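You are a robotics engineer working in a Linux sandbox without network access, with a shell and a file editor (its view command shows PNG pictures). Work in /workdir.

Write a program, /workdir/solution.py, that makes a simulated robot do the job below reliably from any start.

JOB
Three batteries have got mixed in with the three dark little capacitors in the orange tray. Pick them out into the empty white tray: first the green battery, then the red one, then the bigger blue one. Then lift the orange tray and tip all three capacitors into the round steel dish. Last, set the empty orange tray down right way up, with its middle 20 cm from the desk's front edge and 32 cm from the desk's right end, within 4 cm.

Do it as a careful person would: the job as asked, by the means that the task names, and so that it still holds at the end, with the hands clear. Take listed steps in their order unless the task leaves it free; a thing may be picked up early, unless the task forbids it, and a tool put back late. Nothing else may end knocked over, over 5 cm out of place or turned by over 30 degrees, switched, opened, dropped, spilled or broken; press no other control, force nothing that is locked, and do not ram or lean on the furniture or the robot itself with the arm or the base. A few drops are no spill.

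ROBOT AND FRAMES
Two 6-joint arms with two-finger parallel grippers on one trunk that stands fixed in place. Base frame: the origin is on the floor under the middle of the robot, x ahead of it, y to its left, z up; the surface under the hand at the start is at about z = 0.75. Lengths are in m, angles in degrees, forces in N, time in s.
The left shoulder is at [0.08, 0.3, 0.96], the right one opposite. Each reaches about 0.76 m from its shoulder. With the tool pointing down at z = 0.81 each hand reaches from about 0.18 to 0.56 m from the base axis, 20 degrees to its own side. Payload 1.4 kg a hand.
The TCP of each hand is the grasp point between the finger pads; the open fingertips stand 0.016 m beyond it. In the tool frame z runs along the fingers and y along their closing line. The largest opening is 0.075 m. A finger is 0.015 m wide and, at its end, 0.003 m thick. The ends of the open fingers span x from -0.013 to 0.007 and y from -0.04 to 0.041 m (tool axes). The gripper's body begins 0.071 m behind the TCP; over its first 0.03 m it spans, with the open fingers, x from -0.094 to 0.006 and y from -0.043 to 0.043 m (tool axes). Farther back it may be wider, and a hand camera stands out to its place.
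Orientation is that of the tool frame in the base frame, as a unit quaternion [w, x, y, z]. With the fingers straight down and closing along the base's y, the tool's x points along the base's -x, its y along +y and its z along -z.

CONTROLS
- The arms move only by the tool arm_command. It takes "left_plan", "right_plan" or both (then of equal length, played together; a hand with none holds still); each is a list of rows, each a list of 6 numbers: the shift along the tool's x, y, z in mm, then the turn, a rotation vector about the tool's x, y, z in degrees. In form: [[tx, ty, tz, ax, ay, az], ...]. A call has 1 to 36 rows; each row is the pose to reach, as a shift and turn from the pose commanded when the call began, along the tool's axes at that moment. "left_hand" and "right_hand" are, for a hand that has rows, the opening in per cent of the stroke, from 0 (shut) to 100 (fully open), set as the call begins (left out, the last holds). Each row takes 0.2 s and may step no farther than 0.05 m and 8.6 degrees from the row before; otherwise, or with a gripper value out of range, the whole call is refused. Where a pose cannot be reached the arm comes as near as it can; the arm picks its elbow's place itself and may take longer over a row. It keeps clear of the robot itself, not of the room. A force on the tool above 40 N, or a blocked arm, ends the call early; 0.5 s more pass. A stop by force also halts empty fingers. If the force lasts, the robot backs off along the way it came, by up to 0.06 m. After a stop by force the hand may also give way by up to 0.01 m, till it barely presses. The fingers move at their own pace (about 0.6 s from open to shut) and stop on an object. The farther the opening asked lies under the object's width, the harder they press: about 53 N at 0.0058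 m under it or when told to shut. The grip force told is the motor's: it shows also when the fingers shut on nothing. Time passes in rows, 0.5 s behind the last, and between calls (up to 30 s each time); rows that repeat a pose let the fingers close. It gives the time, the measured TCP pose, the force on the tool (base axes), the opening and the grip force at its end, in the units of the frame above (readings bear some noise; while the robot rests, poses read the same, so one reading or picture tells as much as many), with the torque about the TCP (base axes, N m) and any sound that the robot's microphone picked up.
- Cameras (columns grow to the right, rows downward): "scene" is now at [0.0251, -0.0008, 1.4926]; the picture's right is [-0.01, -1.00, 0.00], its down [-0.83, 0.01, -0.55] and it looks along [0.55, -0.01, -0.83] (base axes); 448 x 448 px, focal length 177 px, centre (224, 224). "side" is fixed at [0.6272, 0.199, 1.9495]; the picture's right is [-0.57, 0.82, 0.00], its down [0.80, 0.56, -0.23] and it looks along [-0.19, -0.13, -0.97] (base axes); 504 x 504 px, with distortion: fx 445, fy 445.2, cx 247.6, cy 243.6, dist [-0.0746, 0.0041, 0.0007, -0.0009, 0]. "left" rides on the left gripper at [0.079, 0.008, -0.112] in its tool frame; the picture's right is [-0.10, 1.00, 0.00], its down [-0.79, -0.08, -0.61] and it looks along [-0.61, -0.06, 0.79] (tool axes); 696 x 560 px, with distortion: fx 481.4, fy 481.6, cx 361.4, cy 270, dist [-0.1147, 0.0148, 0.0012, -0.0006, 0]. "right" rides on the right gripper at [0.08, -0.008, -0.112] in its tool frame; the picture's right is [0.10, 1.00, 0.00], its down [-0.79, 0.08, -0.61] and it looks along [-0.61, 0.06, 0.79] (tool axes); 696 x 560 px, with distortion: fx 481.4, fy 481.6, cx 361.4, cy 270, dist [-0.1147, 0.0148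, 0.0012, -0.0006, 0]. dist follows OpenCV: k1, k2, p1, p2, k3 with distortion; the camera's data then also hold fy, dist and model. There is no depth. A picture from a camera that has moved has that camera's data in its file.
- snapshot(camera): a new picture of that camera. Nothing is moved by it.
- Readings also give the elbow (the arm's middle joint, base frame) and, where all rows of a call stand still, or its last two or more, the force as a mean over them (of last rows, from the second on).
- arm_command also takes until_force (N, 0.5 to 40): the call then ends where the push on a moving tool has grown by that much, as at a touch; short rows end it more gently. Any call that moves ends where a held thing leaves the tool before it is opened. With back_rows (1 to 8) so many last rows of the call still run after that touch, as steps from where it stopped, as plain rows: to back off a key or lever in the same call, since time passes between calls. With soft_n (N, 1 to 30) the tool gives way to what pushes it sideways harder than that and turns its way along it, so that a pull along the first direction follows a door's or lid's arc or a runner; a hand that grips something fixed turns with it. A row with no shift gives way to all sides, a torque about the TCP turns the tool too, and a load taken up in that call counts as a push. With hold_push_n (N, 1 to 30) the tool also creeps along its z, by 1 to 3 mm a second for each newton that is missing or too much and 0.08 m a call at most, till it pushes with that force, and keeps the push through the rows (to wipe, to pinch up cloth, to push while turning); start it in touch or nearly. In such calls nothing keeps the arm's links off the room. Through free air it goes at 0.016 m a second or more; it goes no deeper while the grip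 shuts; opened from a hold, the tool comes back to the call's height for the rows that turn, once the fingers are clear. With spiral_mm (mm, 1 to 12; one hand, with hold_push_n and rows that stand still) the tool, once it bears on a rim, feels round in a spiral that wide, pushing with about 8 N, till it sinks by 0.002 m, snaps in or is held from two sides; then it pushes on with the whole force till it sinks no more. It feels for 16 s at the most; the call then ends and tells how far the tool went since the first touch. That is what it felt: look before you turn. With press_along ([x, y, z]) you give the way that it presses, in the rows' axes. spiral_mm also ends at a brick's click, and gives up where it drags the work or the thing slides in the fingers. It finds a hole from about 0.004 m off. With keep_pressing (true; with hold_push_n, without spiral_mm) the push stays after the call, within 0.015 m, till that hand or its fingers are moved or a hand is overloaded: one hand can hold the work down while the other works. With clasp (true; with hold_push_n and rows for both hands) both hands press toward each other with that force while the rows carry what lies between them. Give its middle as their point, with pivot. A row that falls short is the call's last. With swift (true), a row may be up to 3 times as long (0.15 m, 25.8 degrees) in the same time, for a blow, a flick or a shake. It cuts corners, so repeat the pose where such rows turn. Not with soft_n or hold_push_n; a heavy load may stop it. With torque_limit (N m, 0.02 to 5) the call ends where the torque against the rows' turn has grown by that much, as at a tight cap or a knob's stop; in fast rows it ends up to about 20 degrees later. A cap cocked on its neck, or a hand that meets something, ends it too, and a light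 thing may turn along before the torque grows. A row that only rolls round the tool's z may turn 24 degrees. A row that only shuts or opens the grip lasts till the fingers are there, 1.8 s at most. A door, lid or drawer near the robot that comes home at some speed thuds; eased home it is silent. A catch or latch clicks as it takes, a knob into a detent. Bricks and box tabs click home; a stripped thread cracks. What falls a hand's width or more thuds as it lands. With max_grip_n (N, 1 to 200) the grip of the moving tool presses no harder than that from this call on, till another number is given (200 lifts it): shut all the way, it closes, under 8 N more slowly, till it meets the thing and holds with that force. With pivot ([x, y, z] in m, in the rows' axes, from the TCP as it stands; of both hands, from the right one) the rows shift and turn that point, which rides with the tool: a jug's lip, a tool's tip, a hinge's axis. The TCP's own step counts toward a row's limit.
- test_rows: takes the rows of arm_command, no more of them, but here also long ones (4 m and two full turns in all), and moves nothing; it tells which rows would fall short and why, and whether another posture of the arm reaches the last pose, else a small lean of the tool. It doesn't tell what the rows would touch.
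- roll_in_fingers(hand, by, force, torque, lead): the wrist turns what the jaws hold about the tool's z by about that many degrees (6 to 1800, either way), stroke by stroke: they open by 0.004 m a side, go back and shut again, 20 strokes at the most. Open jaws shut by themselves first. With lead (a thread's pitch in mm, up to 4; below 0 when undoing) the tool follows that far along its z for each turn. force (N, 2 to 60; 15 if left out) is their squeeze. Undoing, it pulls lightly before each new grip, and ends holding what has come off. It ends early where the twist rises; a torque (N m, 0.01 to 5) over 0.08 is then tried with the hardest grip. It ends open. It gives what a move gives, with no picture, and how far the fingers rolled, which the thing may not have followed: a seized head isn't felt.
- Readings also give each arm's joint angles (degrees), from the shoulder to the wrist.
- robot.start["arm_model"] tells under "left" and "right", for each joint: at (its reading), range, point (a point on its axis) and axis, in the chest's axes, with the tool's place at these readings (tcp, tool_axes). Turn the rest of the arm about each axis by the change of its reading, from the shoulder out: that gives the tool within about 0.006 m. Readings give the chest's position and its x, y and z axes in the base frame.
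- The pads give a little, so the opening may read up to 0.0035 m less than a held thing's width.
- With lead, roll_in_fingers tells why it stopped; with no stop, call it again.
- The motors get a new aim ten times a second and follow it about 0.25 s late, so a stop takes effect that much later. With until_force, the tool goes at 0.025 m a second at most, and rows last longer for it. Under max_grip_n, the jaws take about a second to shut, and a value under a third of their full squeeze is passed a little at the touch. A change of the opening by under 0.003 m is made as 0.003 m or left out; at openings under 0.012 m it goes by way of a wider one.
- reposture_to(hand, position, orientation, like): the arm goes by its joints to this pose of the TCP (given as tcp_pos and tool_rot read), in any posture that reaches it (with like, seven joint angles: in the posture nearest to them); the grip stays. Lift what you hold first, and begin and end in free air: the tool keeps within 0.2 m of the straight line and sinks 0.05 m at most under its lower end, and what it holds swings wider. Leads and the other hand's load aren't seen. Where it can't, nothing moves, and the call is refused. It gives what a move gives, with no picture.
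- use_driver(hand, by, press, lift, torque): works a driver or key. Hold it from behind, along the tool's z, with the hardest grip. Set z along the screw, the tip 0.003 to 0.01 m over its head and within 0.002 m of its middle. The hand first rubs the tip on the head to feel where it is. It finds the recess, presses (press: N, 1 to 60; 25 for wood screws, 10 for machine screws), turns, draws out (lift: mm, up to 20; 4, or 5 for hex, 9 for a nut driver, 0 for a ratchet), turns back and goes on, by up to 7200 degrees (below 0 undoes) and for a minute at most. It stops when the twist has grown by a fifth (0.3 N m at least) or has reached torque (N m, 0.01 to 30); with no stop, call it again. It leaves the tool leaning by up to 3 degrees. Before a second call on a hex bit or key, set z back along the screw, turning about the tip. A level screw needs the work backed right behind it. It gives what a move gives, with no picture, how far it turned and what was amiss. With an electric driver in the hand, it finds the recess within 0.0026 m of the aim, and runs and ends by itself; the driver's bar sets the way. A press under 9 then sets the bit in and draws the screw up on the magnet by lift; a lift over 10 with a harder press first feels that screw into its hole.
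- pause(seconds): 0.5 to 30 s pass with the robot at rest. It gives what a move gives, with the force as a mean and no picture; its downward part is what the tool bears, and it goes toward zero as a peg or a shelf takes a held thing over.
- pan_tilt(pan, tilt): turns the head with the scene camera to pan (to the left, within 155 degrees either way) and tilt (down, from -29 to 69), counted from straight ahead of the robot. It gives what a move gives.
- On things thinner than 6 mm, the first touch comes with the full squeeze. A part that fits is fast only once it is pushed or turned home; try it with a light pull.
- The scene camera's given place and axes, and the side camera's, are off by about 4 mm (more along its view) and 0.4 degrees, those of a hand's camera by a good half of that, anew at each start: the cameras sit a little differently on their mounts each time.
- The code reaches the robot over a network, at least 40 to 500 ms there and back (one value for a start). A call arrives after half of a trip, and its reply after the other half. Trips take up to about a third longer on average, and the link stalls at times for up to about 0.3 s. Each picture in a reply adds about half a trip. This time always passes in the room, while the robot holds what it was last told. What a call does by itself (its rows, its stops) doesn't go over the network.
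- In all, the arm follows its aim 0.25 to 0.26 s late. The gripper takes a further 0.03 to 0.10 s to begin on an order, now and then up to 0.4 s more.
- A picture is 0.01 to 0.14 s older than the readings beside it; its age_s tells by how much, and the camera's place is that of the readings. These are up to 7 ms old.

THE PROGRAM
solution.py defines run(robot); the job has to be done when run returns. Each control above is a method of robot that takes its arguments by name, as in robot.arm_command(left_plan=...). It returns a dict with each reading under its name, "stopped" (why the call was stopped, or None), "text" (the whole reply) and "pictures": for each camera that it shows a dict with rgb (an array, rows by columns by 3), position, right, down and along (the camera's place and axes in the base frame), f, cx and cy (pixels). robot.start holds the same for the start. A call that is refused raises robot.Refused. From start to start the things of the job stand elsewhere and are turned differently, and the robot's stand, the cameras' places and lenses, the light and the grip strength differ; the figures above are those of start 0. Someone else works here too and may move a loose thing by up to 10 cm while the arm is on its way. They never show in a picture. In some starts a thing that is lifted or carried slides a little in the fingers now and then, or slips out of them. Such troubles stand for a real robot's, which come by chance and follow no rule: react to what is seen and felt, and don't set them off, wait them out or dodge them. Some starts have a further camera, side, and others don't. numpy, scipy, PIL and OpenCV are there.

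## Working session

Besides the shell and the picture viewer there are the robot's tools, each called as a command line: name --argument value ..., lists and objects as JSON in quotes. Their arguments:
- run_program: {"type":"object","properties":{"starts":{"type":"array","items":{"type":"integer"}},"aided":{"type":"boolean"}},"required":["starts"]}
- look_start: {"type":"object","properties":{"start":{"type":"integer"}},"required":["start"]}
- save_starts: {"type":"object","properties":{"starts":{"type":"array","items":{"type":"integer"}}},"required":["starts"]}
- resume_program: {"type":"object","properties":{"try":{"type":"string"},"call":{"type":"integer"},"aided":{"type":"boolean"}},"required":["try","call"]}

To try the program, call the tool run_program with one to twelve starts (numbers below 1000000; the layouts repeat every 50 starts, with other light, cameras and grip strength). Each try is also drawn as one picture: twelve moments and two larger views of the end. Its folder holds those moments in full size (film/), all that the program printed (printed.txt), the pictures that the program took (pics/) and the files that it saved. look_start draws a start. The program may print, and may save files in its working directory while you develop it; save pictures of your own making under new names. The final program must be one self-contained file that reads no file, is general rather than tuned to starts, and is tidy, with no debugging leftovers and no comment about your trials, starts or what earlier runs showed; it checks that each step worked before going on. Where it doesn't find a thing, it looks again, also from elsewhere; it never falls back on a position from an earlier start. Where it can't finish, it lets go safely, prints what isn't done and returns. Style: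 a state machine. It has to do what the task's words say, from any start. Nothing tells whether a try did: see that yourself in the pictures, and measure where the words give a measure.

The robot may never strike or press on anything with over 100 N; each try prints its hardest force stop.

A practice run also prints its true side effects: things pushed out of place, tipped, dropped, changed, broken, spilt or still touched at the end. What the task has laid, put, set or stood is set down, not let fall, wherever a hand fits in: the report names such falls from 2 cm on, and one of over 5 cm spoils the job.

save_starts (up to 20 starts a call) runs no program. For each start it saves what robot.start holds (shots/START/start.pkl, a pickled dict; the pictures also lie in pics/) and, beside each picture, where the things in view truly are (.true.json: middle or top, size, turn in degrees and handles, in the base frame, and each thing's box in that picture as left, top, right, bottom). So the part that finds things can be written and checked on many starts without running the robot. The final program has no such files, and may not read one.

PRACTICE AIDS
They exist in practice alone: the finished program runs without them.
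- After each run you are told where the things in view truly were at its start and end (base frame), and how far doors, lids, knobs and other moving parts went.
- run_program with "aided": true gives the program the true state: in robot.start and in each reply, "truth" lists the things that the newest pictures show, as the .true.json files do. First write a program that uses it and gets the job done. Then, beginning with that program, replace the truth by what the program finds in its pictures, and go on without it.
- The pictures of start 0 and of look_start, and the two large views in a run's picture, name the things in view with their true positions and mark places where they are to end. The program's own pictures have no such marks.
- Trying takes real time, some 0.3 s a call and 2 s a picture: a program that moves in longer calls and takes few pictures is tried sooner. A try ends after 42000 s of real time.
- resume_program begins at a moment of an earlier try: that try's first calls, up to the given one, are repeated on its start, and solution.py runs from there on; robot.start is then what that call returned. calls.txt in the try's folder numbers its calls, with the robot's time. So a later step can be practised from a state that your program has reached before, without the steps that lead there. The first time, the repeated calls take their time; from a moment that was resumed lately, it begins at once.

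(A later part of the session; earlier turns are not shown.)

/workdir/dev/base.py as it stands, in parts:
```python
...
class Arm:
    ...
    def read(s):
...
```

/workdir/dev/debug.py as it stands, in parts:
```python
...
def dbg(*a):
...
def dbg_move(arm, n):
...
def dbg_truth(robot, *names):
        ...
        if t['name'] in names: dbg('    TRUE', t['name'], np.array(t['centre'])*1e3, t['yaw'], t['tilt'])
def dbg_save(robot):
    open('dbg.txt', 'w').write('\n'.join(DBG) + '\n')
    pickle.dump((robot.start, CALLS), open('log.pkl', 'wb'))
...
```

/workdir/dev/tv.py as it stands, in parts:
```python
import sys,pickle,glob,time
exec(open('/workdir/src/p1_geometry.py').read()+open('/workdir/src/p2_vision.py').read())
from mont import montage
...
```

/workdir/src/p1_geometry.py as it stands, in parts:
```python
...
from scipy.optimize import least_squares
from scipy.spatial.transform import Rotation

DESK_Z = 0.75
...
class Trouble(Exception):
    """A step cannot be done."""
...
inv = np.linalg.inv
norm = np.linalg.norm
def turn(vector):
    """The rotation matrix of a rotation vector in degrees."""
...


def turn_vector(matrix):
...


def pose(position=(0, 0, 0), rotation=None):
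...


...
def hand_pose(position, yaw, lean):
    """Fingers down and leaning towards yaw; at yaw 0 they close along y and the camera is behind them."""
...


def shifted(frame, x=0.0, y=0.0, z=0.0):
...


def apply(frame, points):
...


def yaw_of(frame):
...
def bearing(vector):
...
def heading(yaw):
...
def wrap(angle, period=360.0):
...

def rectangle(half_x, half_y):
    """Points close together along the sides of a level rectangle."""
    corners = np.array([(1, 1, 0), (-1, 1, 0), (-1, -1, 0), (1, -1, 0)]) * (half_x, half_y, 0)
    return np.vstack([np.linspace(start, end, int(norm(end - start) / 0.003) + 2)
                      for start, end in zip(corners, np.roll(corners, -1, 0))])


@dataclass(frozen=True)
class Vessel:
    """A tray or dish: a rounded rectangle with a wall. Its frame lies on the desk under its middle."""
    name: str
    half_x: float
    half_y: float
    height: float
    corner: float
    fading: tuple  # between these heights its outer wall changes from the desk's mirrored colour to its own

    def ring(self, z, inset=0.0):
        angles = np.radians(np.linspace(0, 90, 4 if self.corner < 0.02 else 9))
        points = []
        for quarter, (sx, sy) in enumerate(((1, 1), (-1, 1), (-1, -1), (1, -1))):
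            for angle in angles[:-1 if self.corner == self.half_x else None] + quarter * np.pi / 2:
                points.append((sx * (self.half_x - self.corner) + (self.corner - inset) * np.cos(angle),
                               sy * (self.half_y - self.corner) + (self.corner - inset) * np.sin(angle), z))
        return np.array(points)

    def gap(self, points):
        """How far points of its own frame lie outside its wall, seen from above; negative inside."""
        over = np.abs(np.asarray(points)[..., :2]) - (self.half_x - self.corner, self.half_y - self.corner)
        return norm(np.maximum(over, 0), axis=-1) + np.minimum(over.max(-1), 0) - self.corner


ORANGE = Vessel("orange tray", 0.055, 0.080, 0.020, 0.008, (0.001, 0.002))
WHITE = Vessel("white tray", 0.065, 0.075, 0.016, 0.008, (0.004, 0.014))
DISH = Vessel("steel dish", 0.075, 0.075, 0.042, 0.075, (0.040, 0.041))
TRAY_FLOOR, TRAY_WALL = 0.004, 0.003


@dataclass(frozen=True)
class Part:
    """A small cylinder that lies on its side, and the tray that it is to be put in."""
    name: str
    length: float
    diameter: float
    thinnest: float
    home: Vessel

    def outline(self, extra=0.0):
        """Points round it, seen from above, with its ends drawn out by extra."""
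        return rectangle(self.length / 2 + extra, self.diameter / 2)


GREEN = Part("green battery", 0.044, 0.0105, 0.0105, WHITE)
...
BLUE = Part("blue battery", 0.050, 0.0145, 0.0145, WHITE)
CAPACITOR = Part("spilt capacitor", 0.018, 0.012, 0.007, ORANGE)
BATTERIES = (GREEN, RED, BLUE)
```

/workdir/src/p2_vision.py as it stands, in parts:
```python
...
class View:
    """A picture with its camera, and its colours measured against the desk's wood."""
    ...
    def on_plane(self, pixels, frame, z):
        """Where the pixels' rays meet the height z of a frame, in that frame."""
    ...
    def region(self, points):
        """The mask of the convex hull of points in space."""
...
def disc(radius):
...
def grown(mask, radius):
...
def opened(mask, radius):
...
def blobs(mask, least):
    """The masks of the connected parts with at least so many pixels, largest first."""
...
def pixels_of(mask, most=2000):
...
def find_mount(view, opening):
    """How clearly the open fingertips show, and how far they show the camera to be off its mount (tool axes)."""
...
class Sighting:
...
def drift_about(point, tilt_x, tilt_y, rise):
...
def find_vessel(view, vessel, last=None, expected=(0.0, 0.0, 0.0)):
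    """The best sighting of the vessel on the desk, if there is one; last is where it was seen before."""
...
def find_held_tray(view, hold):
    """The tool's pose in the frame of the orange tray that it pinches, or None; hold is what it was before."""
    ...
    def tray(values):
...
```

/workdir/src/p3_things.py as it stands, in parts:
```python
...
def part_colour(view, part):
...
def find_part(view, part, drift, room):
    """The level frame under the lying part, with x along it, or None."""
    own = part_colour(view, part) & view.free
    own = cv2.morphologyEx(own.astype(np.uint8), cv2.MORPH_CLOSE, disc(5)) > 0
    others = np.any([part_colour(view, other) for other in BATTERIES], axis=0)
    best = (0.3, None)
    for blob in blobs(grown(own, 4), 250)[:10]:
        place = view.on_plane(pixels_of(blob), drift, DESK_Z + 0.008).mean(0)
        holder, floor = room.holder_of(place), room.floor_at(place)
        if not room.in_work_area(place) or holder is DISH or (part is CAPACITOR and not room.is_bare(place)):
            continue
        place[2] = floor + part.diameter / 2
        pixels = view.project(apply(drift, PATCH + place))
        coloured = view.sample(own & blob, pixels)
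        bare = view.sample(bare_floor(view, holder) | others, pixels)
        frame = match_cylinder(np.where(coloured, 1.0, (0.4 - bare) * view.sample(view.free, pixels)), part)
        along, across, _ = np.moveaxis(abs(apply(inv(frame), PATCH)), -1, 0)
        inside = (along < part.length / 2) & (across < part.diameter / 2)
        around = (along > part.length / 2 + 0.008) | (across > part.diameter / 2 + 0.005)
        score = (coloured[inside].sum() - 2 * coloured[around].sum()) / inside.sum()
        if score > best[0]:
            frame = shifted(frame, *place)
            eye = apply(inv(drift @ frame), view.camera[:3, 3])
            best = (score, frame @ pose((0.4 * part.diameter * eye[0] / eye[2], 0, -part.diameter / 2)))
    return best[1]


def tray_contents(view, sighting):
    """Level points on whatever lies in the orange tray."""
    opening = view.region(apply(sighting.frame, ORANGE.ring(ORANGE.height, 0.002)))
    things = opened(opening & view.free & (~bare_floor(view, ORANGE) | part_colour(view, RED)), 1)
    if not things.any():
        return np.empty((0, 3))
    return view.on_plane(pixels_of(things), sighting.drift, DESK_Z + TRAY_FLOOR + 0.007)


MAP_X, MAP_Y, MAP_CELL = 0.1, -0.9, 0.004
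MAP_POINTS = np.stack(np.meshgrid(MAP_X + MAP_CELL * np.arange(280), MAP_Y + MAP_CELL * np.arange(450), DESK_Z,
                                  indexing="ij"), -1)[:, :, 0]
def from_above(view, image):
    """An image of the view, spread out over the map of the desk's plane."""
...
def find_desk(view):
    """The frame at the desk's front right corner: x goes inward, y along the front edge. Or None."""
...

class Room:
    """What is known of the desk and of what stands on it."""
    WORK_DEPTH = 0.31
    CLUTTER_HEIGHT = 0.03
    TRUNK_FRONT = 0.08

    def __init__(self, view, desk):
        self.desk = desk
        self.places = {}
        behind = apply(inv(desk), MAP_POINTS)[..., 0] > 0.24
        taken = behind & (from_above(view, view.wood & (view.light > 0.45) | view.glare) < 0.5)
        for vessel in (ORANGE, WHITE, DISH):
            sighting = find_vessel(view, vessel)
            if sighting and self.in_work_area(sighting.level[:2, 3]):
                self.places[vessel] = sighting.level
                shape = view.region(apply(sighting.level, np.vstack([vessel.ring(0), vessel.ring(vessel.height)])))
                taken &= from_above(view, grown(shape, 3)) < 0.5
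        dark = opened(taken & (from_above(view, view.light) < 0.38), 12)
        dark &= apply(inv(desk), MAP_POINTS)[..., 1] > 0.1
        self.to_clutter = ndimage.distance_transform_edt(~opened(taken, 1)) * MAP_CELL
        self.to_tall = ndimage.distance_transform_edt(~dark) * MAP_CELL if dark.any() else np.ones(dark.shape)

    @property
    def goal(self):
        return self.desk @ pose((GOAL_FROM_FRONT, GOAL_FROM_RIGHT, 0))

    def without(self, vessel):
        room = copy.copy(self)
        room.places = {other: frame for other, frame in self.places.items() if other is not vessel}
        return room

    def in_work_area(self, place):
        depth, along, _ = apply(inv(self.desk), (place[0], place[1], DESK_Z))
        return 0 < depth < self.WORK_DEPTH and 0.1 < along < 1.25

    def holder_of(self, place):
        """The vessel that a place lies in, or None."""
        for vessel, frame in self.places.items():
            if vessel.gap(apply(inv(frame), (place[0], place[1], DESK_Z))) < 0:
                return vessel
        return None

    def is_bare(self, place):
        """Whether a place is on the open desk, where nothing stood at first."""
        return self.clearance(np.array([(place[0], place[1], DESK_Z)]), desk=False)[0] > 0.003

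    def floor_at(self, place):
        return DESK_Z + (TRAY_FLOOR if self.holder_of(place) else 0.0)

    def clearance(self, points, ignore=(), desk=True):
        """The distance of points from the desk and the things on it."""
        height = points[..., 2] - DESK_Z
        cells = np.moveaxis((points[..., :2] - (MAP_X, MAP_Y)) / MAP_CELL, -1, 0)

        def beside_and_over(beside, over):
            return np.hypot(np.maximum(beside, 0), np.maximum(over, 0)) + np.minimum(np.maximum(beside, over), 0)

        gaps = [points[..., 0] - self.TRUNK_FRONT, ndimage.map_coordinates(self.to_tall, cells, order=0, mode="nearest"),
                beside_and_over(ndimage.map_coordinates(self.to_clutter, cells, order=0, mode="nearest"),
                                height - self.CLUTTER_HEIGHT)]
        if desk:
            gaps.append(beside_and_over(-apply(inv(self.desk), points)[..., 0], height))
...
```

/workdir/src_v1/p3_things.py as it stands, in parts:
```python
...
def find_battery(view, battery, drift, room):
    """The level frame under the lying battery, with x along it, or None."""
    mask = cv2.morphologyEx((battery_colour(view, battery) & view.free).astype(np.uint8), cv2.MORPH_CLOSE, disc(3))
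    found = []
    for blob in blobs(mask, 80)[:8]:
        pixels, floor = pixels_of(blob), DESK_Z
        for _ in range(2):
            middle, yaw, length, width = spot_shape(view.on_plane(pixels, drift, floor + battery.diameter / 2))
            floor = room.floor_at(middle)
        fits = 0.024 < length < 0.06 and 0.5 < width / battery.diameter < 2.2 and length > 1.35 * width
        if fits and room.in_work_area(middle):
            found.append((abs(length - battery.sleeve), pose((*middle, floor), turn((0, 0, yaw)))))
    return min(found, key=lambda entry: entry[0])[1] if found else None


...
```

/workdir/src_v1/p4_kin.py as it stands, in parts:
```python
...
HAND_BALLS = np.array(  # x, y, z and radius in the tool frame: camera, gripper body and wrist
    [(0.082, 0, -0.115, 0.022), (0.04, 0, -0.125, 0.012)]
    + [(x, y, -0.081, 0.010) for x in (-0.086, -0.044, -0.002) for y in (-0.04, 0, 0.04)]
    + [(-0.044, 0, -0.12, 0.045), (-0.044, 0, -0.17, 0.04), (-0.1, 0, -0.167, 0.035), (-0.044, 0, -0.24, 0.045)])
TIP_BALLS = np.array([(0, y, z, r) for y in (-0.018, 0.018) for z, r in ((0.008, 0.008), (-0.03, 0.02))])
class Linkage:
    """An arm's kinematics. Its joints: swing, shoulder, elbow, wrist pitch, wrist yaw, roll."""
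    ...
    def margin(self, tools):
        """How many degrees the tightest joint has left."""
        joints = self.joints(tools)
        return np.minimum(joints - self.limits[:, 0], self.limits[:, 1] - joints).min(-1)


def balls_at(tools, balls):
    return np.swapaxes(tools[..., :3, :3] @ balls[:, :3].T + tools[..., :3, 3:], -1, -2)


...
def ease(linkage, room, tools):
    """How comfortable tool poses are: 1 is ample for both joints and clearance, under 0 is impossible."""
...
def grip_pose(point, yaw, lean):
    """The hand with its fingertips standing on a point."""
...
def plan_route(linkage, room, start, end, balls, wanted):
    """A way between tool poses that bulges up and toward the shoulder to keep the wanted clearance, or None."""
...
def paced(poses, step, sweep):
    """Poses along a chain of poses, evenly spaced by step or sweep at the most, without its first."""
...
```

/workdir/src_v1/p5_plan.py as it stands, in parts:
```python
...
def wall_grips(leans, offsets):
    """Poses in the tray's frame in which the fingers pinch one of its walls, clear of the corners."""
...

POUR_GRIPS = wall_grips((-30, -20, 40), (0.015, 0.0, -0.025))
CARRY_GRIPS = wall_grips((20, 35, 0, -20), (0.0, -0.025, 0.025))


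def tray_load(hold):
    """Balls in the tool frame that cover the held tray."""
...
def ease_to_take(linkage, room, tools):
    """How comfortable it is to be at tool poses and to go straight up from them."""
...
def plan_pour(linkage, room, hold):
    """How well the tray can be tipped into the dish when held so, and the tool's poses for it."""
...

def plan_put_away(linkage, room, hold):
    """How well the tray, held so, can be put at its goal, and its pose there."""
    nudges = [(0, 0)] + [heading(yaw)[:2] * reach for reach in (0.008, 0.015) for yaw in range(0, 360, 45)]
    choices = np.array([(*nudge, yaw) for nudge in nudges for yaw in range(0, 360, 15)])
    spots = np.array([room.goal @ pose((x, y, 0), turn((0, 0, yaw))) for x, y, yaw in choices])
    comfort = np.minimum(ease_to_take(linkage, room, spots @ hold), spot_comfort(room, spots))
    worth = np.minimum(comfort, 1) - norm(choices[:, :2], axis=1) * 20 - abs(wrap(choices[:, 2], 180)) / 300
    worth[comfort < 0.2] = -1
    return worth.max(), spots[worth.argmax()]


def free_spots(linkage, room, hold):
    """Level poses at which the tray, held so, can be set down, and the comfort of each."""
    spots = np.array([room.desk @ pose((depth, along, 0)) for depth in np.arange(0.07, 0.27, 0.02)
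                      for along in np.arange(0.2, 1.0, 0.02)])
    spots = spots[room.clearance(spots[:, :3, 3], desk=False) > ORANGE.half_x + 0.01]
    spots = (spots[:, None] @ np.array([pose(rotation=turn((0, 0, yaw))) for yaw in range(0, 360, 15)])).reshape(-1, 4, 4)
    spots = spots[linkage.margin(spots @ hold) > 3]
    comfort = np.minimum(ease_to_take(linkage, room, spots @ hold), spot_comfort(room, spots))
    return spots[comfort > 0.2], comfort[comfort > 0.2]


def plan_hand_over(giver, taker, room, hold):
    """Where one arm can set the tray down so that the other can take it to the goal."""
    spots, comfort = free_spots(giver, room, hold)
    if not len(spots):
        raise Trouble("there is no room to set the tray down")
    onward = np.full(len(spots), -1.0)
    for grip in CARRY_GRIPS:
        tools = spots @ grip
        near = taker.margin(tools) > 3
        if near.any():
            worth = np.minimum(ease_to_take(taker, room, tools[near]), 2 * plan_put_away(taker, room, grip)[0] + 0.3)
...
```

View /tmp/a.png

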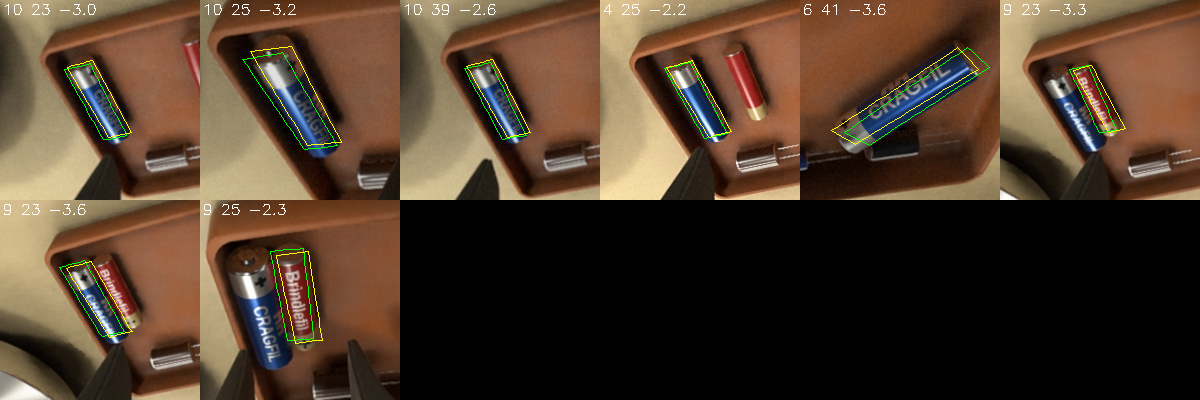

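```bash
cd /workdir && python3 - <<'E'
p='src/p1_geometry.py'; s=open(p).read()
a=s.index('def rectangle'); b=s.index('@dataclass(frozen=True)\nclass Vessel')
s=s[:a]+'''def same_pose(one, other, shift, angle):
    miss = inv(one) @ other
    return norm(miss[:3, 3]) < shift and norm(turn_vector(miss)) < angle


def along_sides(corners):
    """Points close together along the sides of a polygon."""
    return np.vstack([np.linspace(start, end, int(norm(end - start) / 0.003) + 1, endpoint=False)
                      for start, end in zip(corners, np.roll(corners, -1, 0))])


def rectangle(half_x, half_y):
    return along_sides(np.array([(1, 1, 0), (-1, 1, 0), (-1, -1, 0), (1, -1, 0)]) * (half_x, half_y, 0))


'''+s[b:]
s=s.replace("from scipy.spatial.transform import Rotation","from scipy.spatial import cKDTree\nfrom scipy.spatial.transform import Rotation")
s=s.replace('''
    def outline(self, extra=0.0):
        """Points round it, seen from above, with its ends drawn out by extra."""
        return rectangle(self.length / 2 + extra, self.diameter / 2)
''','''
    @property
    def outline(self):
        return rectangle(self.length / 2 + 0.003, self.diameter / 2)

    def fits(self, opening):
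        """Whether shut fingers that stand so far apart can be holding it, and it alone."""
        return self.thinnest - 0.0037 < opening < self.diameter + 0.0004
''')
open(p,'w').write(s)

p='src/p3_things.py'; s=open(p).read()
s=s.replace('''        if not room.in_work_area(place) or holder is DISH or (part is CAPACITOR and not room.is_bare(place)):
            continue
        place[2] = floor + part.diameter / 2
''','''        in_tray = holder in (ORANGE, WHITE) and part is not CAPACITOR
        if not in_tray and not room.is_bare(place, 0.002):
            continue
        place[2] = floor + 0.7 * part.diameter
''')
s=s.replace('''        if score > best[0]:
            frame = shifted(frame, *place)
            eye = apply(inv(drift @ frame), view.camera[:3, 3])
            best = (score, frame @ pose((0.4 * part.diameter * eye[0] / eye[2], 0, -part.diameter / 2)))
    return best[1]
''','''        if score > 0.3:
            found.append((in_tray + score, shifted(frame, *place[:2], floor)))
    return max(found, key=lambda entry: entry[0])[1] if found else None
''').replace("    best = (0.3, None)\n    for blob in blobs(grown(own","    found = []\n    for blob in blobs(grown(own")
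a=s.index('class Room:'); b=s.index('    @property\n    def goal')
s=s[:a]+'''class Room:
    """What is known of the desk and of what stands on it."""
    WORK_DEPTH = 0.31
    CLUTTER_HEIGHT = 0.03
    TRUNK_FRONT = 0.08

    def __init__(self, view, desk):
        self.desk = desk
        self.places = {}     # the best known frame of each vessel that stands on the desk
        self.from_head = {}  # its frame as the head camera last saw it
        self.update(view)
        behind = apply(inv(desk), MAP_POINTS)[..., 0] > 0.24
        taken = behind & (from_above(view, view.wood & (view.light > 0.45) | view.glare) < 0.5)
        taken &= from_above(view, grown(self.covered(view), 3)) < 0.5
        dark = opened(taken & (from_above(view, view.light) < 0.38), 12)
        dark &= apply(inv(desk), MAP_POINTS)[..., 1] > 0.1
        self.to_clutter = ndimage.distance_transform_edt(~opened(taken, 1)) * MAP_CELL
        self.to_tall = ndimage.distance_transform_edt(~dark) * MAP_CELL if dark.any() else np.ones(dark.shape)

    def update(self, view, vessels=(ORANGE, WHITE, DISH)):
        """Notes where the head camera sees the vessels. Tells whether it sees them all."""
        seen = 0
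        for vessel in vessels:
            sighting = find_vessel(view, vessel)
            if sighting and self.depth(sighting.level[:3, 3]) < self.WORK_DEPTH + 0.05 * (vessel in self.from_head):
                seen += 1
                self.from_head[vessel] = sighting.level
                if vessel not in self.places or norm((sighting.level - self.places[vessel])[:2, 3]) > 0.025:
                    self.places[vessel] = sighting.level
        return seen == len(vessels)

    def covered(self, view):
        """The part of a head camera's picture that the vessels cover."""
        mask = np.zeros_like(view.free)
        for vessel, frame in self.from_head.items():
            mask |= view.region(apply(frame, np.vstack([vessel.ring(0), vessel.ring(vessel.height)])))
        return mask

    def dish_has_moved(self, view):
        """Whether the head camera sees the desk where the dish was."""
        inside = view.region(apply(self.from_head[DISH], DISH.ring(DISH.height, 0.008)))
        desk = view.wood & (view.light > 0.5) & (view.blue < 0.1) & (view.red < 0.1)
        dbg("   dish wood", opened(desk, 1)[inside].mean().round(3))  #D
        return opened(desk, 1)[inside].mean() > 0.05

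    def specks(self, view):
        """The places of small dark things that the head camera sees on the open desk, the largest first."""
        around = cv2.morphologyEx(view.light, cv2.MORPH_CLOSE, disc(3))
        mask = (around > 0.6) & (view.light < 0.8 * around) & ~grown(self.covered(view), 2)
        places = [view.on_plane(pixels_of(blob), np.eye(4), DESK_Z).mean(0) for blob in blobs(mask, 1)]
        return [place for place in places
                if self.is_bare(place, 0.012) and 0.01 < self.depth(place) < self.WORK_DEPTH and abs(place[1]) < 0.55]

'''+s[b:]
a=s.index('    def in_work_area'); b=s.index('    def holder_of')
s=s[:a]+'''    def depth(self, place):
        """How far a place is from the desk's front edge; infinite if it is off the desk's working part."""
        depth, along, _ = apply(inv(self.desk), place)
        return depth if depth > 0 and 0.1 < along < 1.25 else np.inf

'''+s[b:]
a=s.index('    def is_bare'); b=s.index('    def floor_at')
s=s[:a]+'''    def is_bare(self, place, margin):
        """Whether a place is on the open desk, clear of what is known to stand there."""
        return self.depth(place) < 0.45 and self.clearance(np.array([(*place[:2], DESK_Z)]), desk=False)[0] > margin

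    def walls(self):
        """Points along the vessels' walls; the dish's high wall needs a wider berth."""
        return np.vstack([apply(frame, along_sides(vessel.ring(0, inset))) for vessel, frame in self.places.items()
                          for inset in ((-0.008,) if vessel is DISH else (0, TRAY_WALL))])

'''+s[b:]
open(p,'w').write(s)

p='src/p4_kin.py'; s=open(p).read()
s=s.replace('''def balls_at(tools''','''    def raised(self, tool, height):
        """A higher pose, drawn toward the shoulder where the arm cannot go straight up."""
        inward = -heading(bearing(tool[:3, 3] - self.foot))
        ends = np.array([shifted(tool, *inward[:2] * height * part, height) for part in (0, 0.25, 0.5, 1)])
        return ends[np.minimum(self.margin(ends), 3).argmax()]


def balls_at(tools''').replace('.min(-1)\n\n\n    def raised','.min(-1)\n\n    def raised')
open(p,'w').write(s)

p='src/p5_plan.py'; s=open(p).read()
s='''

# ---------------------------------------------------------------- planning with a small part

FINGER_REACH, FINGER_THICKNESS = 0.015, 0.004  # of the piece of a finger that is low enough to meet things
RELEASE = 0.012  # the fingers open by this much to let go


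def plan_pinch(part, frame, obstacles):
    """Where the fingers have most room beside a lying part: the point between them, their opening, what is spare."""
    local = apply(inv(frame), obstacles)
    choices = []
    for along in np.array((0, 0.15, -0.15, 0.3, -0.3)) * part.length:
        beside = local[abs(local[:, 0] - along) < FINGER_REACH, 1]
        gaps = np.array([np.min(side * beside[side * beside > 0], initial=1.0) for side in (1, -1)]) - part.diameter / 2
        spare = np.clip((gaps - FINGER_THICKNESS) / 2, -0.002, 0.008)
        choices.append((spare.min() - 0.15 * abs(along), along, *spare))
    _, along, left, right = max(choices)
    return (along, (left - right) / 2, 0), part.diameter + left + right, min(left, right)


def slot_choices(room, part, hold, obstacles):
    """Tool poses that lay the held part in its tray, and their costs: free room counts most, then a tidy row."""
    fingers = rectangle(FINGER_REACH, (part.diameter + RELEASE) / 2 + FINGER_THICKNESS) + (hold[0, 3], 0, 0)
    footprint = np.vstack([part.outline, fingers])
    choices = np.array(list(itertools.product(np.arange(-3, 4) * 0.01, np.arange(-4, 5) * 0.011, range(-90, 91, 15))))
    middle = room.places[part.home][:3, 3] + (0, 0, TRAY_FLOOR)
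    slots = np.array([pose(middle + (x, y, 0), turn((0, 0, yaw))) for x, y, yaw in choices])
    free = cKDTree(obstacles[:, :2]).query(balls_at(slots, footprint)[..., :2])[0].min(-1)
    in_row = (-0.01, {GREEN: 0.033, BLUE: -0.033}.get(part, 0.0))
    costs = norm(choices[:, :2] - in_row, axis=1) * 8 + abs(choices[:, 2]) / 150 - np.minimum(free, 0.008) * 250
    return slots @ hold, costs
'''+s
a=s.index('def plan_put_away'); b=s.index('def free_spots')
s=s[:a]+s[a:b].replace("(0.008, 0.015)","(0.008, 0.015, 0.022)")+s[b:]
a=s.index('def plan_hand_over')
s=s[:a]+'''@dataclass
class Purpose:
    """What the tray is taken for: the grips to choose from, what judges them, and the worth that is good enough."""
    grips: np.ndarray
    plan: object
    enough: float

    def best_grip(self, linkage, room, contents):
        """The worth of the first good grip on the standing tray, or else of the best, and that grip."""
        tools, around = room.places[ORANGE] @ self.grips, room.without(ORANGE)
        comforts = ease_to_take(linkage, around, tools)
        if len(contents):
            crowded = (cKDTree(contents[:, :2]).query(apply_each(tools, (0, 0, 0.012))[:, :2])[0] < 0.02)
            comforts[crowded] = np.minimum(comforts[crowded], 0.2)
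        best = (-1.0, None)
        for grip, comfort in zip(self.grips, comforts):
            if comfort > max(best[0], 0.15):
                worth = min(comfort, self.plan(linkage, around, grip)[0])
                if worth > best[0]:
                    best = (worth, grip)
                if worth > self.enough:
                    break
        return best

    def stopover(self, giver, takers, room, hold):
        """Where an arm can set the tray down so that it can be taken again for this purpose."""
        spots, comfort = free_spots(giver, room, hold)
        if not len(spots):
            raise Trouble("there is no room to set the tray down")
        onward = np.full(len(spots), -1.0)
        for taker, grip in itertools.product(takers, self.grips):
            tools = spots @ grip
            near = taker.margin(tools) > 3
            if near.any():
                worth = np.minimum(ease_to_take(taker, room, tools[near]), 2 * self.plan(taker, room, grip)[0] + 0.3)
                onward[near] = np.maximum(onward[near], worth)
        worth = np.minimum(np.minimum(comfort, onward), 1.8) + 0.05 * np.minimum(comfort, 2)
        return spots[(worth - 0.2 * norm(spots[:, :2, 3] - room.goal[:2, 3], axis=1)).argmax()]


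POURING = Purpose(wall_grips((-30, -20, 40), (0.015, 0.0, -0.025)), plan_pour, 0.6)
PUTTING_AWAY = Purpose(wall_grips((20, 35, 0, -20), (0.0, -0.025, 0.025)), plan_put_away, 0.95)
SHIFTING = Purpose(PUTTING_AWAY.grips, lambda *_: (1.0, None), 0.95)
'''
s=s.replace("apply_each(tools, (0, 0, 0.012))[:, :2])[0] < 0.02)","tools[:, :2, 3] + 0.012 * tools[:, :2, 2])[0] < 0.02").replace("crowded = (cKD","crowded = cKD")
s=s.replace('''POUR_GRIPS = wall_grips((-30, -20, 40), (0.015, 0.0, -0.025))
CARRY_GRIPS = wall_grips((20, 35, 0, -20), (0.0, -0.025, 0.025))


''','')
open(p,'w').write(s)
E
cat > src/p6_arm.py <<'E'


# ---------------------------------------------------------------- driving an arm

class Arm:
    """Moves one arm. aim is the pose last commanded; the soft joints leave the tool a little off it."""
    STROKE = 0.075

    def __init__(self, robot, side):
        self.robot, self.side, self.reply = robot, side, robot.start
        self.linkage = Linkage(robot.start, side)
        self.aim = self.tool
        self.errors = np.zeros(3)  # the hand's tilt and height errors in the last good sighting
        self.contrast, self.mount = 0.15, np.zeros(3)
        self.calibrate(robot.start["pictures"][side])
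        outward = 1 if side == "left" else -1
        self.rest = hand_pose((0.22, 0.46 * outward, 0.94), 40 * outward, 0)

    @property
    def tool(self):
        w, x, y, z = self.reply[self.side + "_tool_rot"]
        return pose(self.reply[self.side + "_tcp_pos"], Rotation.from_quat((x, y, z, w)).as_matrix())

    @property
    def opening(self):
        return self.reply[self.side + "_grip_width"]

    @property
    def lag(self):
        """How far the tool is above its aim."""
        return self.tool[2, 3] - self.aim[2, 3]

    @property
    def drift(self):
        return drift_about(self.tool[:3, 3], *self.errors)

    def calibrate(self, picture):
        """Keeps the camera's mounting error from the picture that shows the open fingertips best."""
        if self.opening > 0.07:
            contrast, mount = find_mount(View(picture, self.tool, self.opening), self.opening)
            if contrast > self.contrast:
                self.contrast, self.mount = contrast, mount

    def look(self):
        picture = self.robot.snapshot(camera=self.side)["pictures"][self.side]
        self.calibrate(picture)
        return View(picture, self.tool, self.opening, self.mount)

    def follow(self, poses, opening=None):
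        """Goes through poses, one to a row."""
        order = {}
        if opening is not None:
            order[self.side + "_hand"] = float(np.clip(100 * opening / self.STROKE, 0, 100))
        for first in range(0, len(poses), 36):
            part = poses[first:first + 36]
            steps = [inv(self.aim) @ tool for tool in part]
            order[self.side + "_plan"] = [[*map(float, 1000 * step[:3, 3]), *map(float, turn_vector(step))]
                                          for step in steps]
            self.reply = self.robot.arm_command(**order)
            self.aim = part[-1]
            dbg_move(self, len(part))  #D
            if self.reply["stopped"] or not same_pose(self.aim, self.tool, 0.05, 15):
                reason = self.reply["stopped"] or "it fell short"
                self.hold_still()
                raise Trouble(f"the {self.side} arm was stopped: {reason}")

    def hold_still(self):
        """Makes the pose where the tool has got to its aim."""
        self.aim = self.tool

    def move(self, *targets, step=0.03, sweep=6.5, opening=None):
        """Goes straight from target to target and comes to rest."""
        self.follow(paced([self.aim, *targets], step, sweep) + [targets[-1]], opening)

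    def set_fingers(self, opening):
        self.follow([self.aim] * 4, opening)

    def rise(self, height):
        self.move(self.linkage.raised(self.aim, height), step=0.015)

    def corrected(self, target, height):
        """The aim, at a height over a target, that puts the tool over it if the arm goes on trailing as it does."""
        aside = (target + self.aim - self.tool)[:2, 3]
        return pose((*aside, target[2, 3] + height), self.aim[:3, :3] @ self.tool[:3, :3].T @ target[:3, :3])

    def touch_down(self, target, tolerance=0.004, opening=None):
        """Comes straight down on a level pose, bears on it lightly and eases off. Tells how far above it is."""
        target = self.drift @ target
        self.move(shifted(target, z=max(self.aim[2, 3] - target[2, 3], 0.02)), shifted(target, z=0.015),
                  step=0.008, opening=opening)
        for _ in range(6):
            if norm((self.tool - target)[:2, 3]) < tolerance:
                break
            self.move(self.corrected(target, 0.015))
        trailing = np.clip(self.lag, 0.005, 0.009)
        aim = self.corrected(target, -trailing)
        for depth in (0.005, 0.010, 0.015):
            self.move(shifted(aim, z=-depth), step=0.006)
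            if self.lag > trailing + 0.003:
                break
        height = self.tool[2, 3] - target[2, 3]
        dbg("   miss", (self.tool - target)[:3, 3] * 1e3)  #D
        self.follow([shifted(self.aim, z=self.lag + 0.002)] * 2)
        return height

    def come_free(self):
        """Lifts the fingertips just off what they stand on, so that they do not drag it as they shut."""
        height = self.tool[2, 3] + 0.001
        while self.tool[2, 3] < height and self.lag > -0.02:
            self.follow([shifted(self.aim, z=0.002)] * 2)

    def travel(self, room, target, load=TIP_BALLS, wanted=0.045, **options):
        """Goes to a level pose clear of everything; load is balls that cover what is at the fingers."""
        rise = self.errors[2]
        route = plan_route(self.linkage, room, shifted(self.aim, z=-rise), target, np.vstack([HAND_BALLS, load]), wanted)
        if route is None:
            raise Trouble(f"the {self.side} arm finds no clear way")
        self.move(*shifted(route, z=rise), **options)

    def park(self, room):
        if room is None:
            self.move(self.rest)
        elif not same_pose(self.aim, self.rest, 0.03, 5):
            self.travel(room, self.rest, step=0.04)

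    def easiest(self, room, tools, costs):
        """The most comfortable of some tool poses, each less its cost and the turn that it takes to get there."""
        tools = np.array(tools)
        comfort = ease(self.linkage, room, tools)
        if comfort.max() < 0.1:
            raise Trouble(f"the {self.side} arm cannot get there")
        turns = np.degrees(Rotation.from_matrix(self.aim[:3, :3].T @ tools[:, :3, :3]).magnitude())
        return tools[np.where(comfort < 0.1, -np.inf, np.minimum(comfort, 1) - costs - turns / 500).argmax()]

    def look_at(self, room, place, yaw=None, lean=15, distance=1.0, opening=STROKE):
        """Takes a picture with a place of the desk just beyond the fingers."""
        yaw = bearing(place - self.linkage.foot) / 2 if yaw is None else yaw
        choices = np.array(list(itertools.product(np.arange(-90, 91, 15), range(-30, 41, 10))))
        tools = [hand_pose(place, yaw + swerve, slope) @ pose(np.array((0.035 - slope / 3000, 0, -0.13)) * distance)
                 for swerve, slope in choices]
        costs = abs(choices[:, 0]) / 200 + abs(choices[:, 1] - lean) / 60
        self.travel(room, self.easiest(room, tools, costs), opening=opening)
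        return self.look()
E
cat > src/p7_job.py <<'E'


# ---------------------------------------------------------------- the job

class Job:
    """The state machine. Each state does one step, checks it and returns the next state, or raises Trouble."""
    HEAD_POSES = ((-20, 60), (20, 60), (0, 48), (0, 57))
    MOST_POURS = 4

    def __init__(self, robot):
        self.robot = robot
        self.left, self.right = Arm(robot, "left"), Arm(robot, "right")
        self.arm = self.left
        self.room = None
        self.specks = []                   # small things that the head camera saw on the desk
        self.lying = {}                    # where each part was last seen
        self.contents = np.empty((0, 3))   # points on what was last seen in the orange tray
        self.waiting = set(BATTERIES)      # the parts that are not known to be in their tray
        self.part = None                   # the one of them whose turn it is
        self.load = None                   # what the hand holds,
        self.hold = None                   # the tool's pose in the frame of that,
        self.taken_at = None               # and the tool's pose when it was taken
        self.pours = 0
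        self.emptied = self.desk_searched = self.put_away = False

    # ------------------------------------------------------------ looking

    def head_view(self):
        return View(self.robot.snapshot(camera="scene")["pictures"]["scene"])

    def sight(self, view, vessel):
        """Notes where a hand's picture shows a vessel. Tells whether it shows that surely."""
        arm, places = self.arm, self.room.places
        sighting = find_vessel(view, vessel, places[vessel], arm.errors)
        dbg_sight(self, vessel, sighting)  #D
        if sighting is None:
            return False
        half_turn = abs(wrap(yaw_of(sighting.level) - yaw_of(places[vessel]))) > 90
        places[vessel] = sighting.level @ pose(rotation=turn((0, 0, 180 * half_turn)))
        if sighting.doubt > 0.005:
            return False
        if sighting.score > 0.85:
            arm.errors = sighting.errors
        if vessel is ORANGE:
            self.contents = tray_contents(view, sighting)
        return True

    def inspect(self, vessel, yaw=None, lean=15):
        """Looks at a vessel with the hand's camera, again from elsewhere till it is seen well."""
        for distance, slope in ((1.0, lean), (1.5, lean), (1.0, lean), (1.3, 15 - lean)):
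            view = self.arm.look_at(self.room, self.room.places[vessel][:3, 3], yaw, slope, distance,
                                    None if self.load else Arm.STROKE)
            if self.sight(view, vessel):
                return view
        raise Trouble(f"the {vessel.name} is not found")

    def note_parts(self, view, parts=BATTERIES):
        """Notes where a hand's picture shows parts, and which of them are in their tray. Gives those it shows."""
        seen = []
        for part in parts:
            frame = None if part is self.load else find_part(view, part, self.arm.drift, self.room)
            if frame is not None:
                seen.append(part)
                self.lying[part] = frame
                at_home = self.room.holder_of(frame[:3, 3]) is part.home
                self.waiting = self.waiting - {part} if at_home else self.waiting | {part}
        dbg_parts(self, seen)  #D
        return seen

    def views_of_specks(self):
        for place in self.specks[:6]:
            try:
                yield self.arm.look_at(self.room, place)
            except Trouble as trouble:
                print("A speck on the desk is passed over:", trouble)

    def views_of_everywhere(self):
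        """Pictures of all the places where a small part may lie, the likeliest first."""
        room, arm = self.room, self.arm
        if self.part in self.lying and room.holder_of(self.lying[self.part][:3, 3]) is None:
            yield arm.look_at(room, self.lying[self.part][:3, 3])
        yield self.inspect(ORANGE)
        yield from self.views_of_specks()
        yield self.inspect(WHITE)
        for vessel, yaw in itertools.product((ORANGE, WHITE, DISH), (-70, 50)):
            yield arm.look_at(room, room.places[vessel][:3, 3], yaw, -10, 1.4)

    def obstacles(self):
        """Points that the fingers and the part whose turn it is have to keep off."""
        contents = self.contents
        if self.load is None:
            own = abs(apply(inv(self.lying[self.part]), contents))
            contents = contents[(own[:, 0] > self.part.length / 2 + 0.01) | (own[:, 1] > self.part.diameter / 2 + 0.004)]
        others = [apply(frame, part.outline) for part, frame in self.lying.items() if part is not self.part]
        return np.vstack([self.room.walls(), contents, *others])

    # ------------------------------------------------------------ moving

    def use(self, arm):
        if arm is not self.arm:
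            self.arm.park(self.room)
        self.arm = arm

    def hover(self, plan, look, height, **options):
        """Goes over a planned tool pose, looks and plans again until the pose stays as it is. Gives that pose."""
        target = plan()
        for _ in range(4):
            self.arm.travel(self.room, shifted(target, z=height), **options)
            seen = look(self.arm.look())
            before, target = target, plan()
            if seen and same_pose(before, target, 0.016, 20):
                return target
        raise Trouble("the place for the hand does not stay put")

    def let_go(self, target):
        """Sets the load down with the tool at a pose below it, opens and rises."""
        self.arm.touch_down(target)
        self.load = None
        self.arm.set_fingers(self.arm.opening + RELEASE)
        self.arm.rise(0.05)

    def holds(self, thing):
        return 0.0006 < self.arm.opening < 0.005 if thing is ORANGE else thing.fits(self.arm.opening)

    def check_held_tray(self):
        """Measures how the tray sits in the fingers now."""
        hold = find_held_tray(self.arm.look(), self.hold)
        if hold is None:
            raise Trouble("the orange tray is not seen in the hand")
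        self.hold = hold

    @property
    def purpose(self):
        return PUTTING_AWAY if self.emptied else POURING

    # ------------------------------------------------------------ states

    def survey(self):
        """With the arms out of the way, the head finds the desk, the trays and the dish."""
        dbg("SURVEY")  #D
        for arm in (self.left, self.right):
            arm.park(self.room)
        for head_pose in (None, *self.HEAD_POSES):
            if head_pose:
                self.robot.pan_tilt(pan=head_pose[0], tilt=head_pose[1])
            view = self.head_view()
            if self.room is None and (desk := find_desk(view)) is not None:
                self.room = Room(view, desk)
            if self.room and self.room.update(view):
                break
        if self.room is None or len(self.room.places) < 3:
            self.room = self.room if self.taken_at is not None else None
            raise Trouble("the desk, the trays and the dish are not all found")
        self.specks = self.room.specks(view)
        dbg("room", self.room.goal[:2, 3] * 1e3, [p[:2, 3] * 1e3 for p in self.room.places.values()], "specks", np.array(self.specks) * 1e3)  #D
        return self.choose_step

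    def choose_step(self):
        self.part = next((part for part in (*BATTERIES, CAPACITOR) if part in self.waiting), None)
        if self.part:
            return self.locate_part
        if self.pours and not self.desk_searched:
            return self.search_desk
        return self.check_goal if self.put_away and self.emptied else self.take_tray

    def locate_part(self):
        part, room = self.part, self.room
        dbg("LOCATE", part.name)  #D
        on_the_right = part is CAPACITOR and self.lying[part][1, 3] + room.places[ORANGE][1, 3] < 0
        self.use(self.right if on_the_right else self.left)
        for view in self.views_of_everywhere():
            if part in self.note_parts(view, {*BATTERIES, part}):
                return self.pick_part if part in self.waiting else self.choose_step
        raise Trouble(f"the {part.name} is not found")

    def pick_part(self):
        arm, room, part = self.arm, self.room, self.part
        dbg("PICK", part.name)  #D

        def pinch():
            return plan_pinch(part, self.lying[part], self.obstacles())

        def plan():
            choices, point = np.array(list(itertools.product((0, 180), range(0, 41, 5)))), pinch()[0]
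            tools = [self.lying[part] @ grip_pose(point, yaw, lean) for yaw, lean in choices]
            return arm.easiest(room, tools, abs(choices[:, 1] - 20) / 60)

        def look(view):
            self.sight(view, room.holder_of(self.lying[part][:3, 3]) or ORANGE)
            if part not in self.note_parts(view, {*BATTERIES, part}):
                raise Trouble(f"the {part.name} is no longer there")
            return True

        grip = self.hover(plan, look, 0.03, wanted=0.02, opening=0.04)
        _, opening, spare = pinch()
        dbg("   pinch", np.array(pinch()[0]) * 1e3, round(opening * 1e3, 1), round(spare * 1e3, 1))  #D
        if arm.touch_down(grip, np.clip(spare / 2, 0.0008, 0.004), opening) < 0.005:
            arm.come_free()
        arm.set_fingers(0)
        if not self.holds(part):
            raise Trouble(f"the fingers missed the {part.name}")
        frame = self.lying.pop(part)
        frame = frame @ pose(rotation=turn((0, 0, 180 * (frame[:3, 1] @ grip[:3, 1] < 0))))
        self.load, self.hold, self.taken_at = part, inv(frame) @ grip, grip
        self.hold[1, 3] = 0.0
        arm.rise(0.048)
        if not shows_in_hand(arm.look(), part, self.hold):
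            self.let_go(grip)
            raise Trouble(f"the {part.name} is not seen in the hand")
        return self.place_part

    def place_part(self):
        arm, room, part = self.arm, self.room, self.part
        dbg("PLACE", part.name)  #D

        def plan():
            return arm.easiest(room, *slot_choices(room, part, self.hold, self.obstacles()))

        def look(view):
            seen = self.sight(view, part.home)
            self.note_parts(view if seen else self.inspect(part.home))
            return seen

        self.let_go(self.hover(plan, look, 0.042, wanted=0.022))
        if part is CAPACITOR:
            self.waiting.remove(part)
            self.emptied = self.desk_searched = False
        elif part not in self.note_parts(arm.look()):
            self.note_parts(self.inspect(WHITE))
        return self.choose_step

    def choose_grip(self, arms):
        """An arm and its grip for what is to be done with the tray; failing that, for shifting the tray."""
        for purpose in (self.purpose, SHIFTING):
            best = (0.0, None, None)
            for arm in arms:
                worth, grip = purpose.best_grip(arm.linkage, self.room, self.contents)
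                dbg("   grip", arm.side, round(worth, 2), grip is not None and (grip[:3, 3] * 1e3, grip[:3, 2] * 10))  #D
                if worth > best[0]:
                    best = (worth, arm, grip)
                if worth > 0.3:
                    break
            if best[1]:
                return best[1:]
        raise Trouble("no hand can take the orange tray")

    def take_tray(self):
        room = self.room
        dbg("TAKE TRAY")  #D
        self.use(self.choose_grip((self.right, self.left) if self.emptied else (self.left, self.right))[0])
        arm = self.arm
        if not self.emptied:
            self.inspect(DISH)
        self.inspect(ORANGE)
        grip = self.choose_grip([arm])[1]

        def look(view):
            return self.sight(view, ORANGE) or not self.inspect(ORANGE)

        target = self.hover(lambda: room.places[ORANGE] @ grip, look, 0.035, opening=0.026)
        if arm.touch_down(target) > 0.008:
            raise Trouble("the fingers do not get over the wall of the orange tray")
        arm.come_free()
        arm.set_fingers(0)
        if not self.holds(ORANGE):
            raise Trouble("the fingers missed the wall of the orange tray")
        self.load, self.hold, self.taken_at, self.put_away = ORANGE, grip, target, False
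        del room.places[ORANGE]
        arm.rise(0.05)
        self.check_held_tray()
        return self.set_tray_down if self.emptied else self.pour

    def pour(self):
        arm, room = self.arm, self.room
        dbg("POUR")  #D
        room.update(self.head_view(), (DISH,))
        worth, tools = plan_pour(arm.linkage, room, self.hold)
        dbg("   pour", round(worth, 2), len(tools))  #D
        if not tools:
            return self.set_tray_down
        arm.travel(room, tools[0], tray_load(self.hold), step=0.015, sweep=4)
        if room.dish_has_moved(self.head_view()):
            arm.travel(room, arm.linkage.raised(self.taken_at, 0.1), tray_load(self.hold), step=0.015, sweep=4)
            return self.pour
        self.pours += 1
        self.desk_searched = False
        arm.move(*tools[1:], step=0.01, sweep=2)
        arm.move(*[tools[-3], tools[-1]] * 2)
        dbg_pour(self)  #D
        arm.move(*[arm.linkage.raised(tool, 0.015) for tool in tools[::-1]])
        self.emptied = True
        return self.set_tray_down

    def set_tray_down(self):
        """Sets the tray down at its goal if it is empty and the hand gets there, or else on the way."""
        arm, room = self.arm, self.room
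        dbg("SET DOWN")  #D
        worth, spot = plan_put_away(arm.linkage, room, self.hold)
        at_goal = self.emptied and worth > -0.5
        if not at_goal:
            spot = self.purpose.stopover(arm.linkage, (self.left.linkage, self.right.linkage), room, self.hold)
        dbg("   spot", at_goal, spot[:2, 3] * 1e3, round(yaw_of(spot)))  #D
        arm.travel(room, shifted(spot @ self.hold, z=0.035), tray_load(self.hold), step=0.02, sweep=6)
        self.check_held_tray()
        self.let_go(spot @ self.hold)
        room.places[ORANGE], self.put_away = spot, at_goal
        return self.check_tray

    def check_tray(self):
        """Looks down into the tray for capacitors."""
        dbg("CHECK TRAY")  #D
        self.inspect(ORANGE, bearing(self.arm.aim[:3, 1]) - 90, -20)
        area = len(np.unique((self.contents[:, :2] * 1000).round(), axis=0))
        dbg("   contents", area)  #D
        if area > 15 and self.pours < self.MOST_POURS:
            self.emptied = False
        return self.choose_step

    def search_desk(self):
        """Looks for capacitors that have missed the dish."""
        self.survey()
        for view in self.views_of_specks():
            if CAPACITOR in self.note_parts(view, (*BATTERIES, CAPACITOR)):
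                break
        self.desk_searched = True
        return self.choose_step

    def check_goal(self):
        self.survey()
        miss = (self.room.from_head[ORANGE] - self.room.goal)[:2, 3]
        print("off goal", miss * 1e3)  #D
        self.put_away = norm(miss) < 0.032
        return None if self.put_away else self.choose_step

    def recover(self):
        """Goes on with what is still in the hand, or else clears the hand and looks round afresh."""
        dbg("RECOVER")  #D
        if self.load and self.holds(self.load):
            return self.set_tray_down if self.load is ORANGE else self.place_part
        self.load = None
        self.arm.set_fingers(self.arm.opening + RELEASE)
        self.arm.rise(0.05)
        return self.survey

    def give_up(self):
        """Puts back what is in the hand and clears the hand away."""
        if self.load and self.holds(self.load):
            load = tray_load(self.hold) if self.load is ORANGE else TIP_BALLS
            self.arm.travel(self.room, shifted(self.taken_at, z=0.035), load)
            self.let_go(self.taken_at)
        else:
            self.recover()
        self.arm.park(self.room)

    def not_done(self):
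        steps = [f"putting the {part.name} in the {part.home.name}" for part in (*BATTERIES, CAPACITOR)
                 if part in self.waiting]
        steps += ["tipping the capacitors into the dish"] * (not self.emptied)
        return steps + ["setting the orange tray down at its place"] * (not self.put_away)


MOST_STEPS, MOST_TROUBLES = 120, 12


def run(robot):
    job = Job(robot)
    state, troubles = job.survey, 0
    for step in itertools.count():
        if step == MOST_STEPS or troubles == MOST_TROUBLES:
            state = job.give_up
        try:
            state = state()
        except (Trouble, robot.Refused) as trouble:
            print("Trouble:", trouble)
            dbg("TROUBLE", trouble)  #D
            state, troubles = None if state == job.give_up else job.recover, troubles + 1
        if state is None:
            break
    print("Not done: " + "; ".join(job.not_done()) if job.not_done() else "The job is done.")
E
python3 - <<'E'
p='/workdir/src/p3_things.py'; s=open(p).read()
s=s.replace('''def tray_contents(view''','''def shows_in_hand(view, part, hold):
    """Whether the part's colour shows where the fingers should be holding it."""
    body = np.vstack([part.outline + (0, 0, z) for z in (0, part.diameter)])
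    place = view.region(apply(view.tool @ inv(hold), body))
    dbg("   in hand", part_colour(view, part)[place].mean().round(2))  #D
    return part_colour(view, part)[place].mean() > 0.04


def tray_contents(view''')
open(p,'w').write(s)
p='/workdir/dev/debug.py'; s=open(p).read()
s=s.replace("def dbg_save",'''def dbg_sight(job, vessel, g):
    name={ORANGE:'capacitor tray',WHITE:'battery tray',DISH:'steel parts dish'}[vessel]
    t=[(np.array(t['centre'])*1e3,t['yaw'],t['tilt']) for t in job.robot.truth or [] if t['name']==name]
    dbg("   sight", vessel.name, g and f"{g.level[:2,3]*1e3} yaw {yaw_of(g.level):.1f} s{g.score:.2f} d{g.doubt*1e3:.1f} e{g.errors*(1,1,1e3)}", 'TRUE', *(t[0] if t else ()))
def dbg_parts(job, seen):
    t=[f"{np.array(t['centre'])*1e3}{t['yaw']:.0f}" for t in job.robot.truth or [] if t['name'] in ('small battery','aa battery')]
    dbg("   parts", *[f"{p.name[0]}{job.lying[p][:2,3]*1e3}{yaw_of(job.lying[p]):.0f}" for p in seen], 'TRUE', *t)
def dbg_pour(job):
    if job.robot.truth:
        job.robot.snapshot(camera='scene'); dbg_truth(job.robot, 'capacitor tray', 'capacitor')
def dbg_save''')
open(p,'w').write(s)
E
./build.sh debug
```

```text
1559 solution.py
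```

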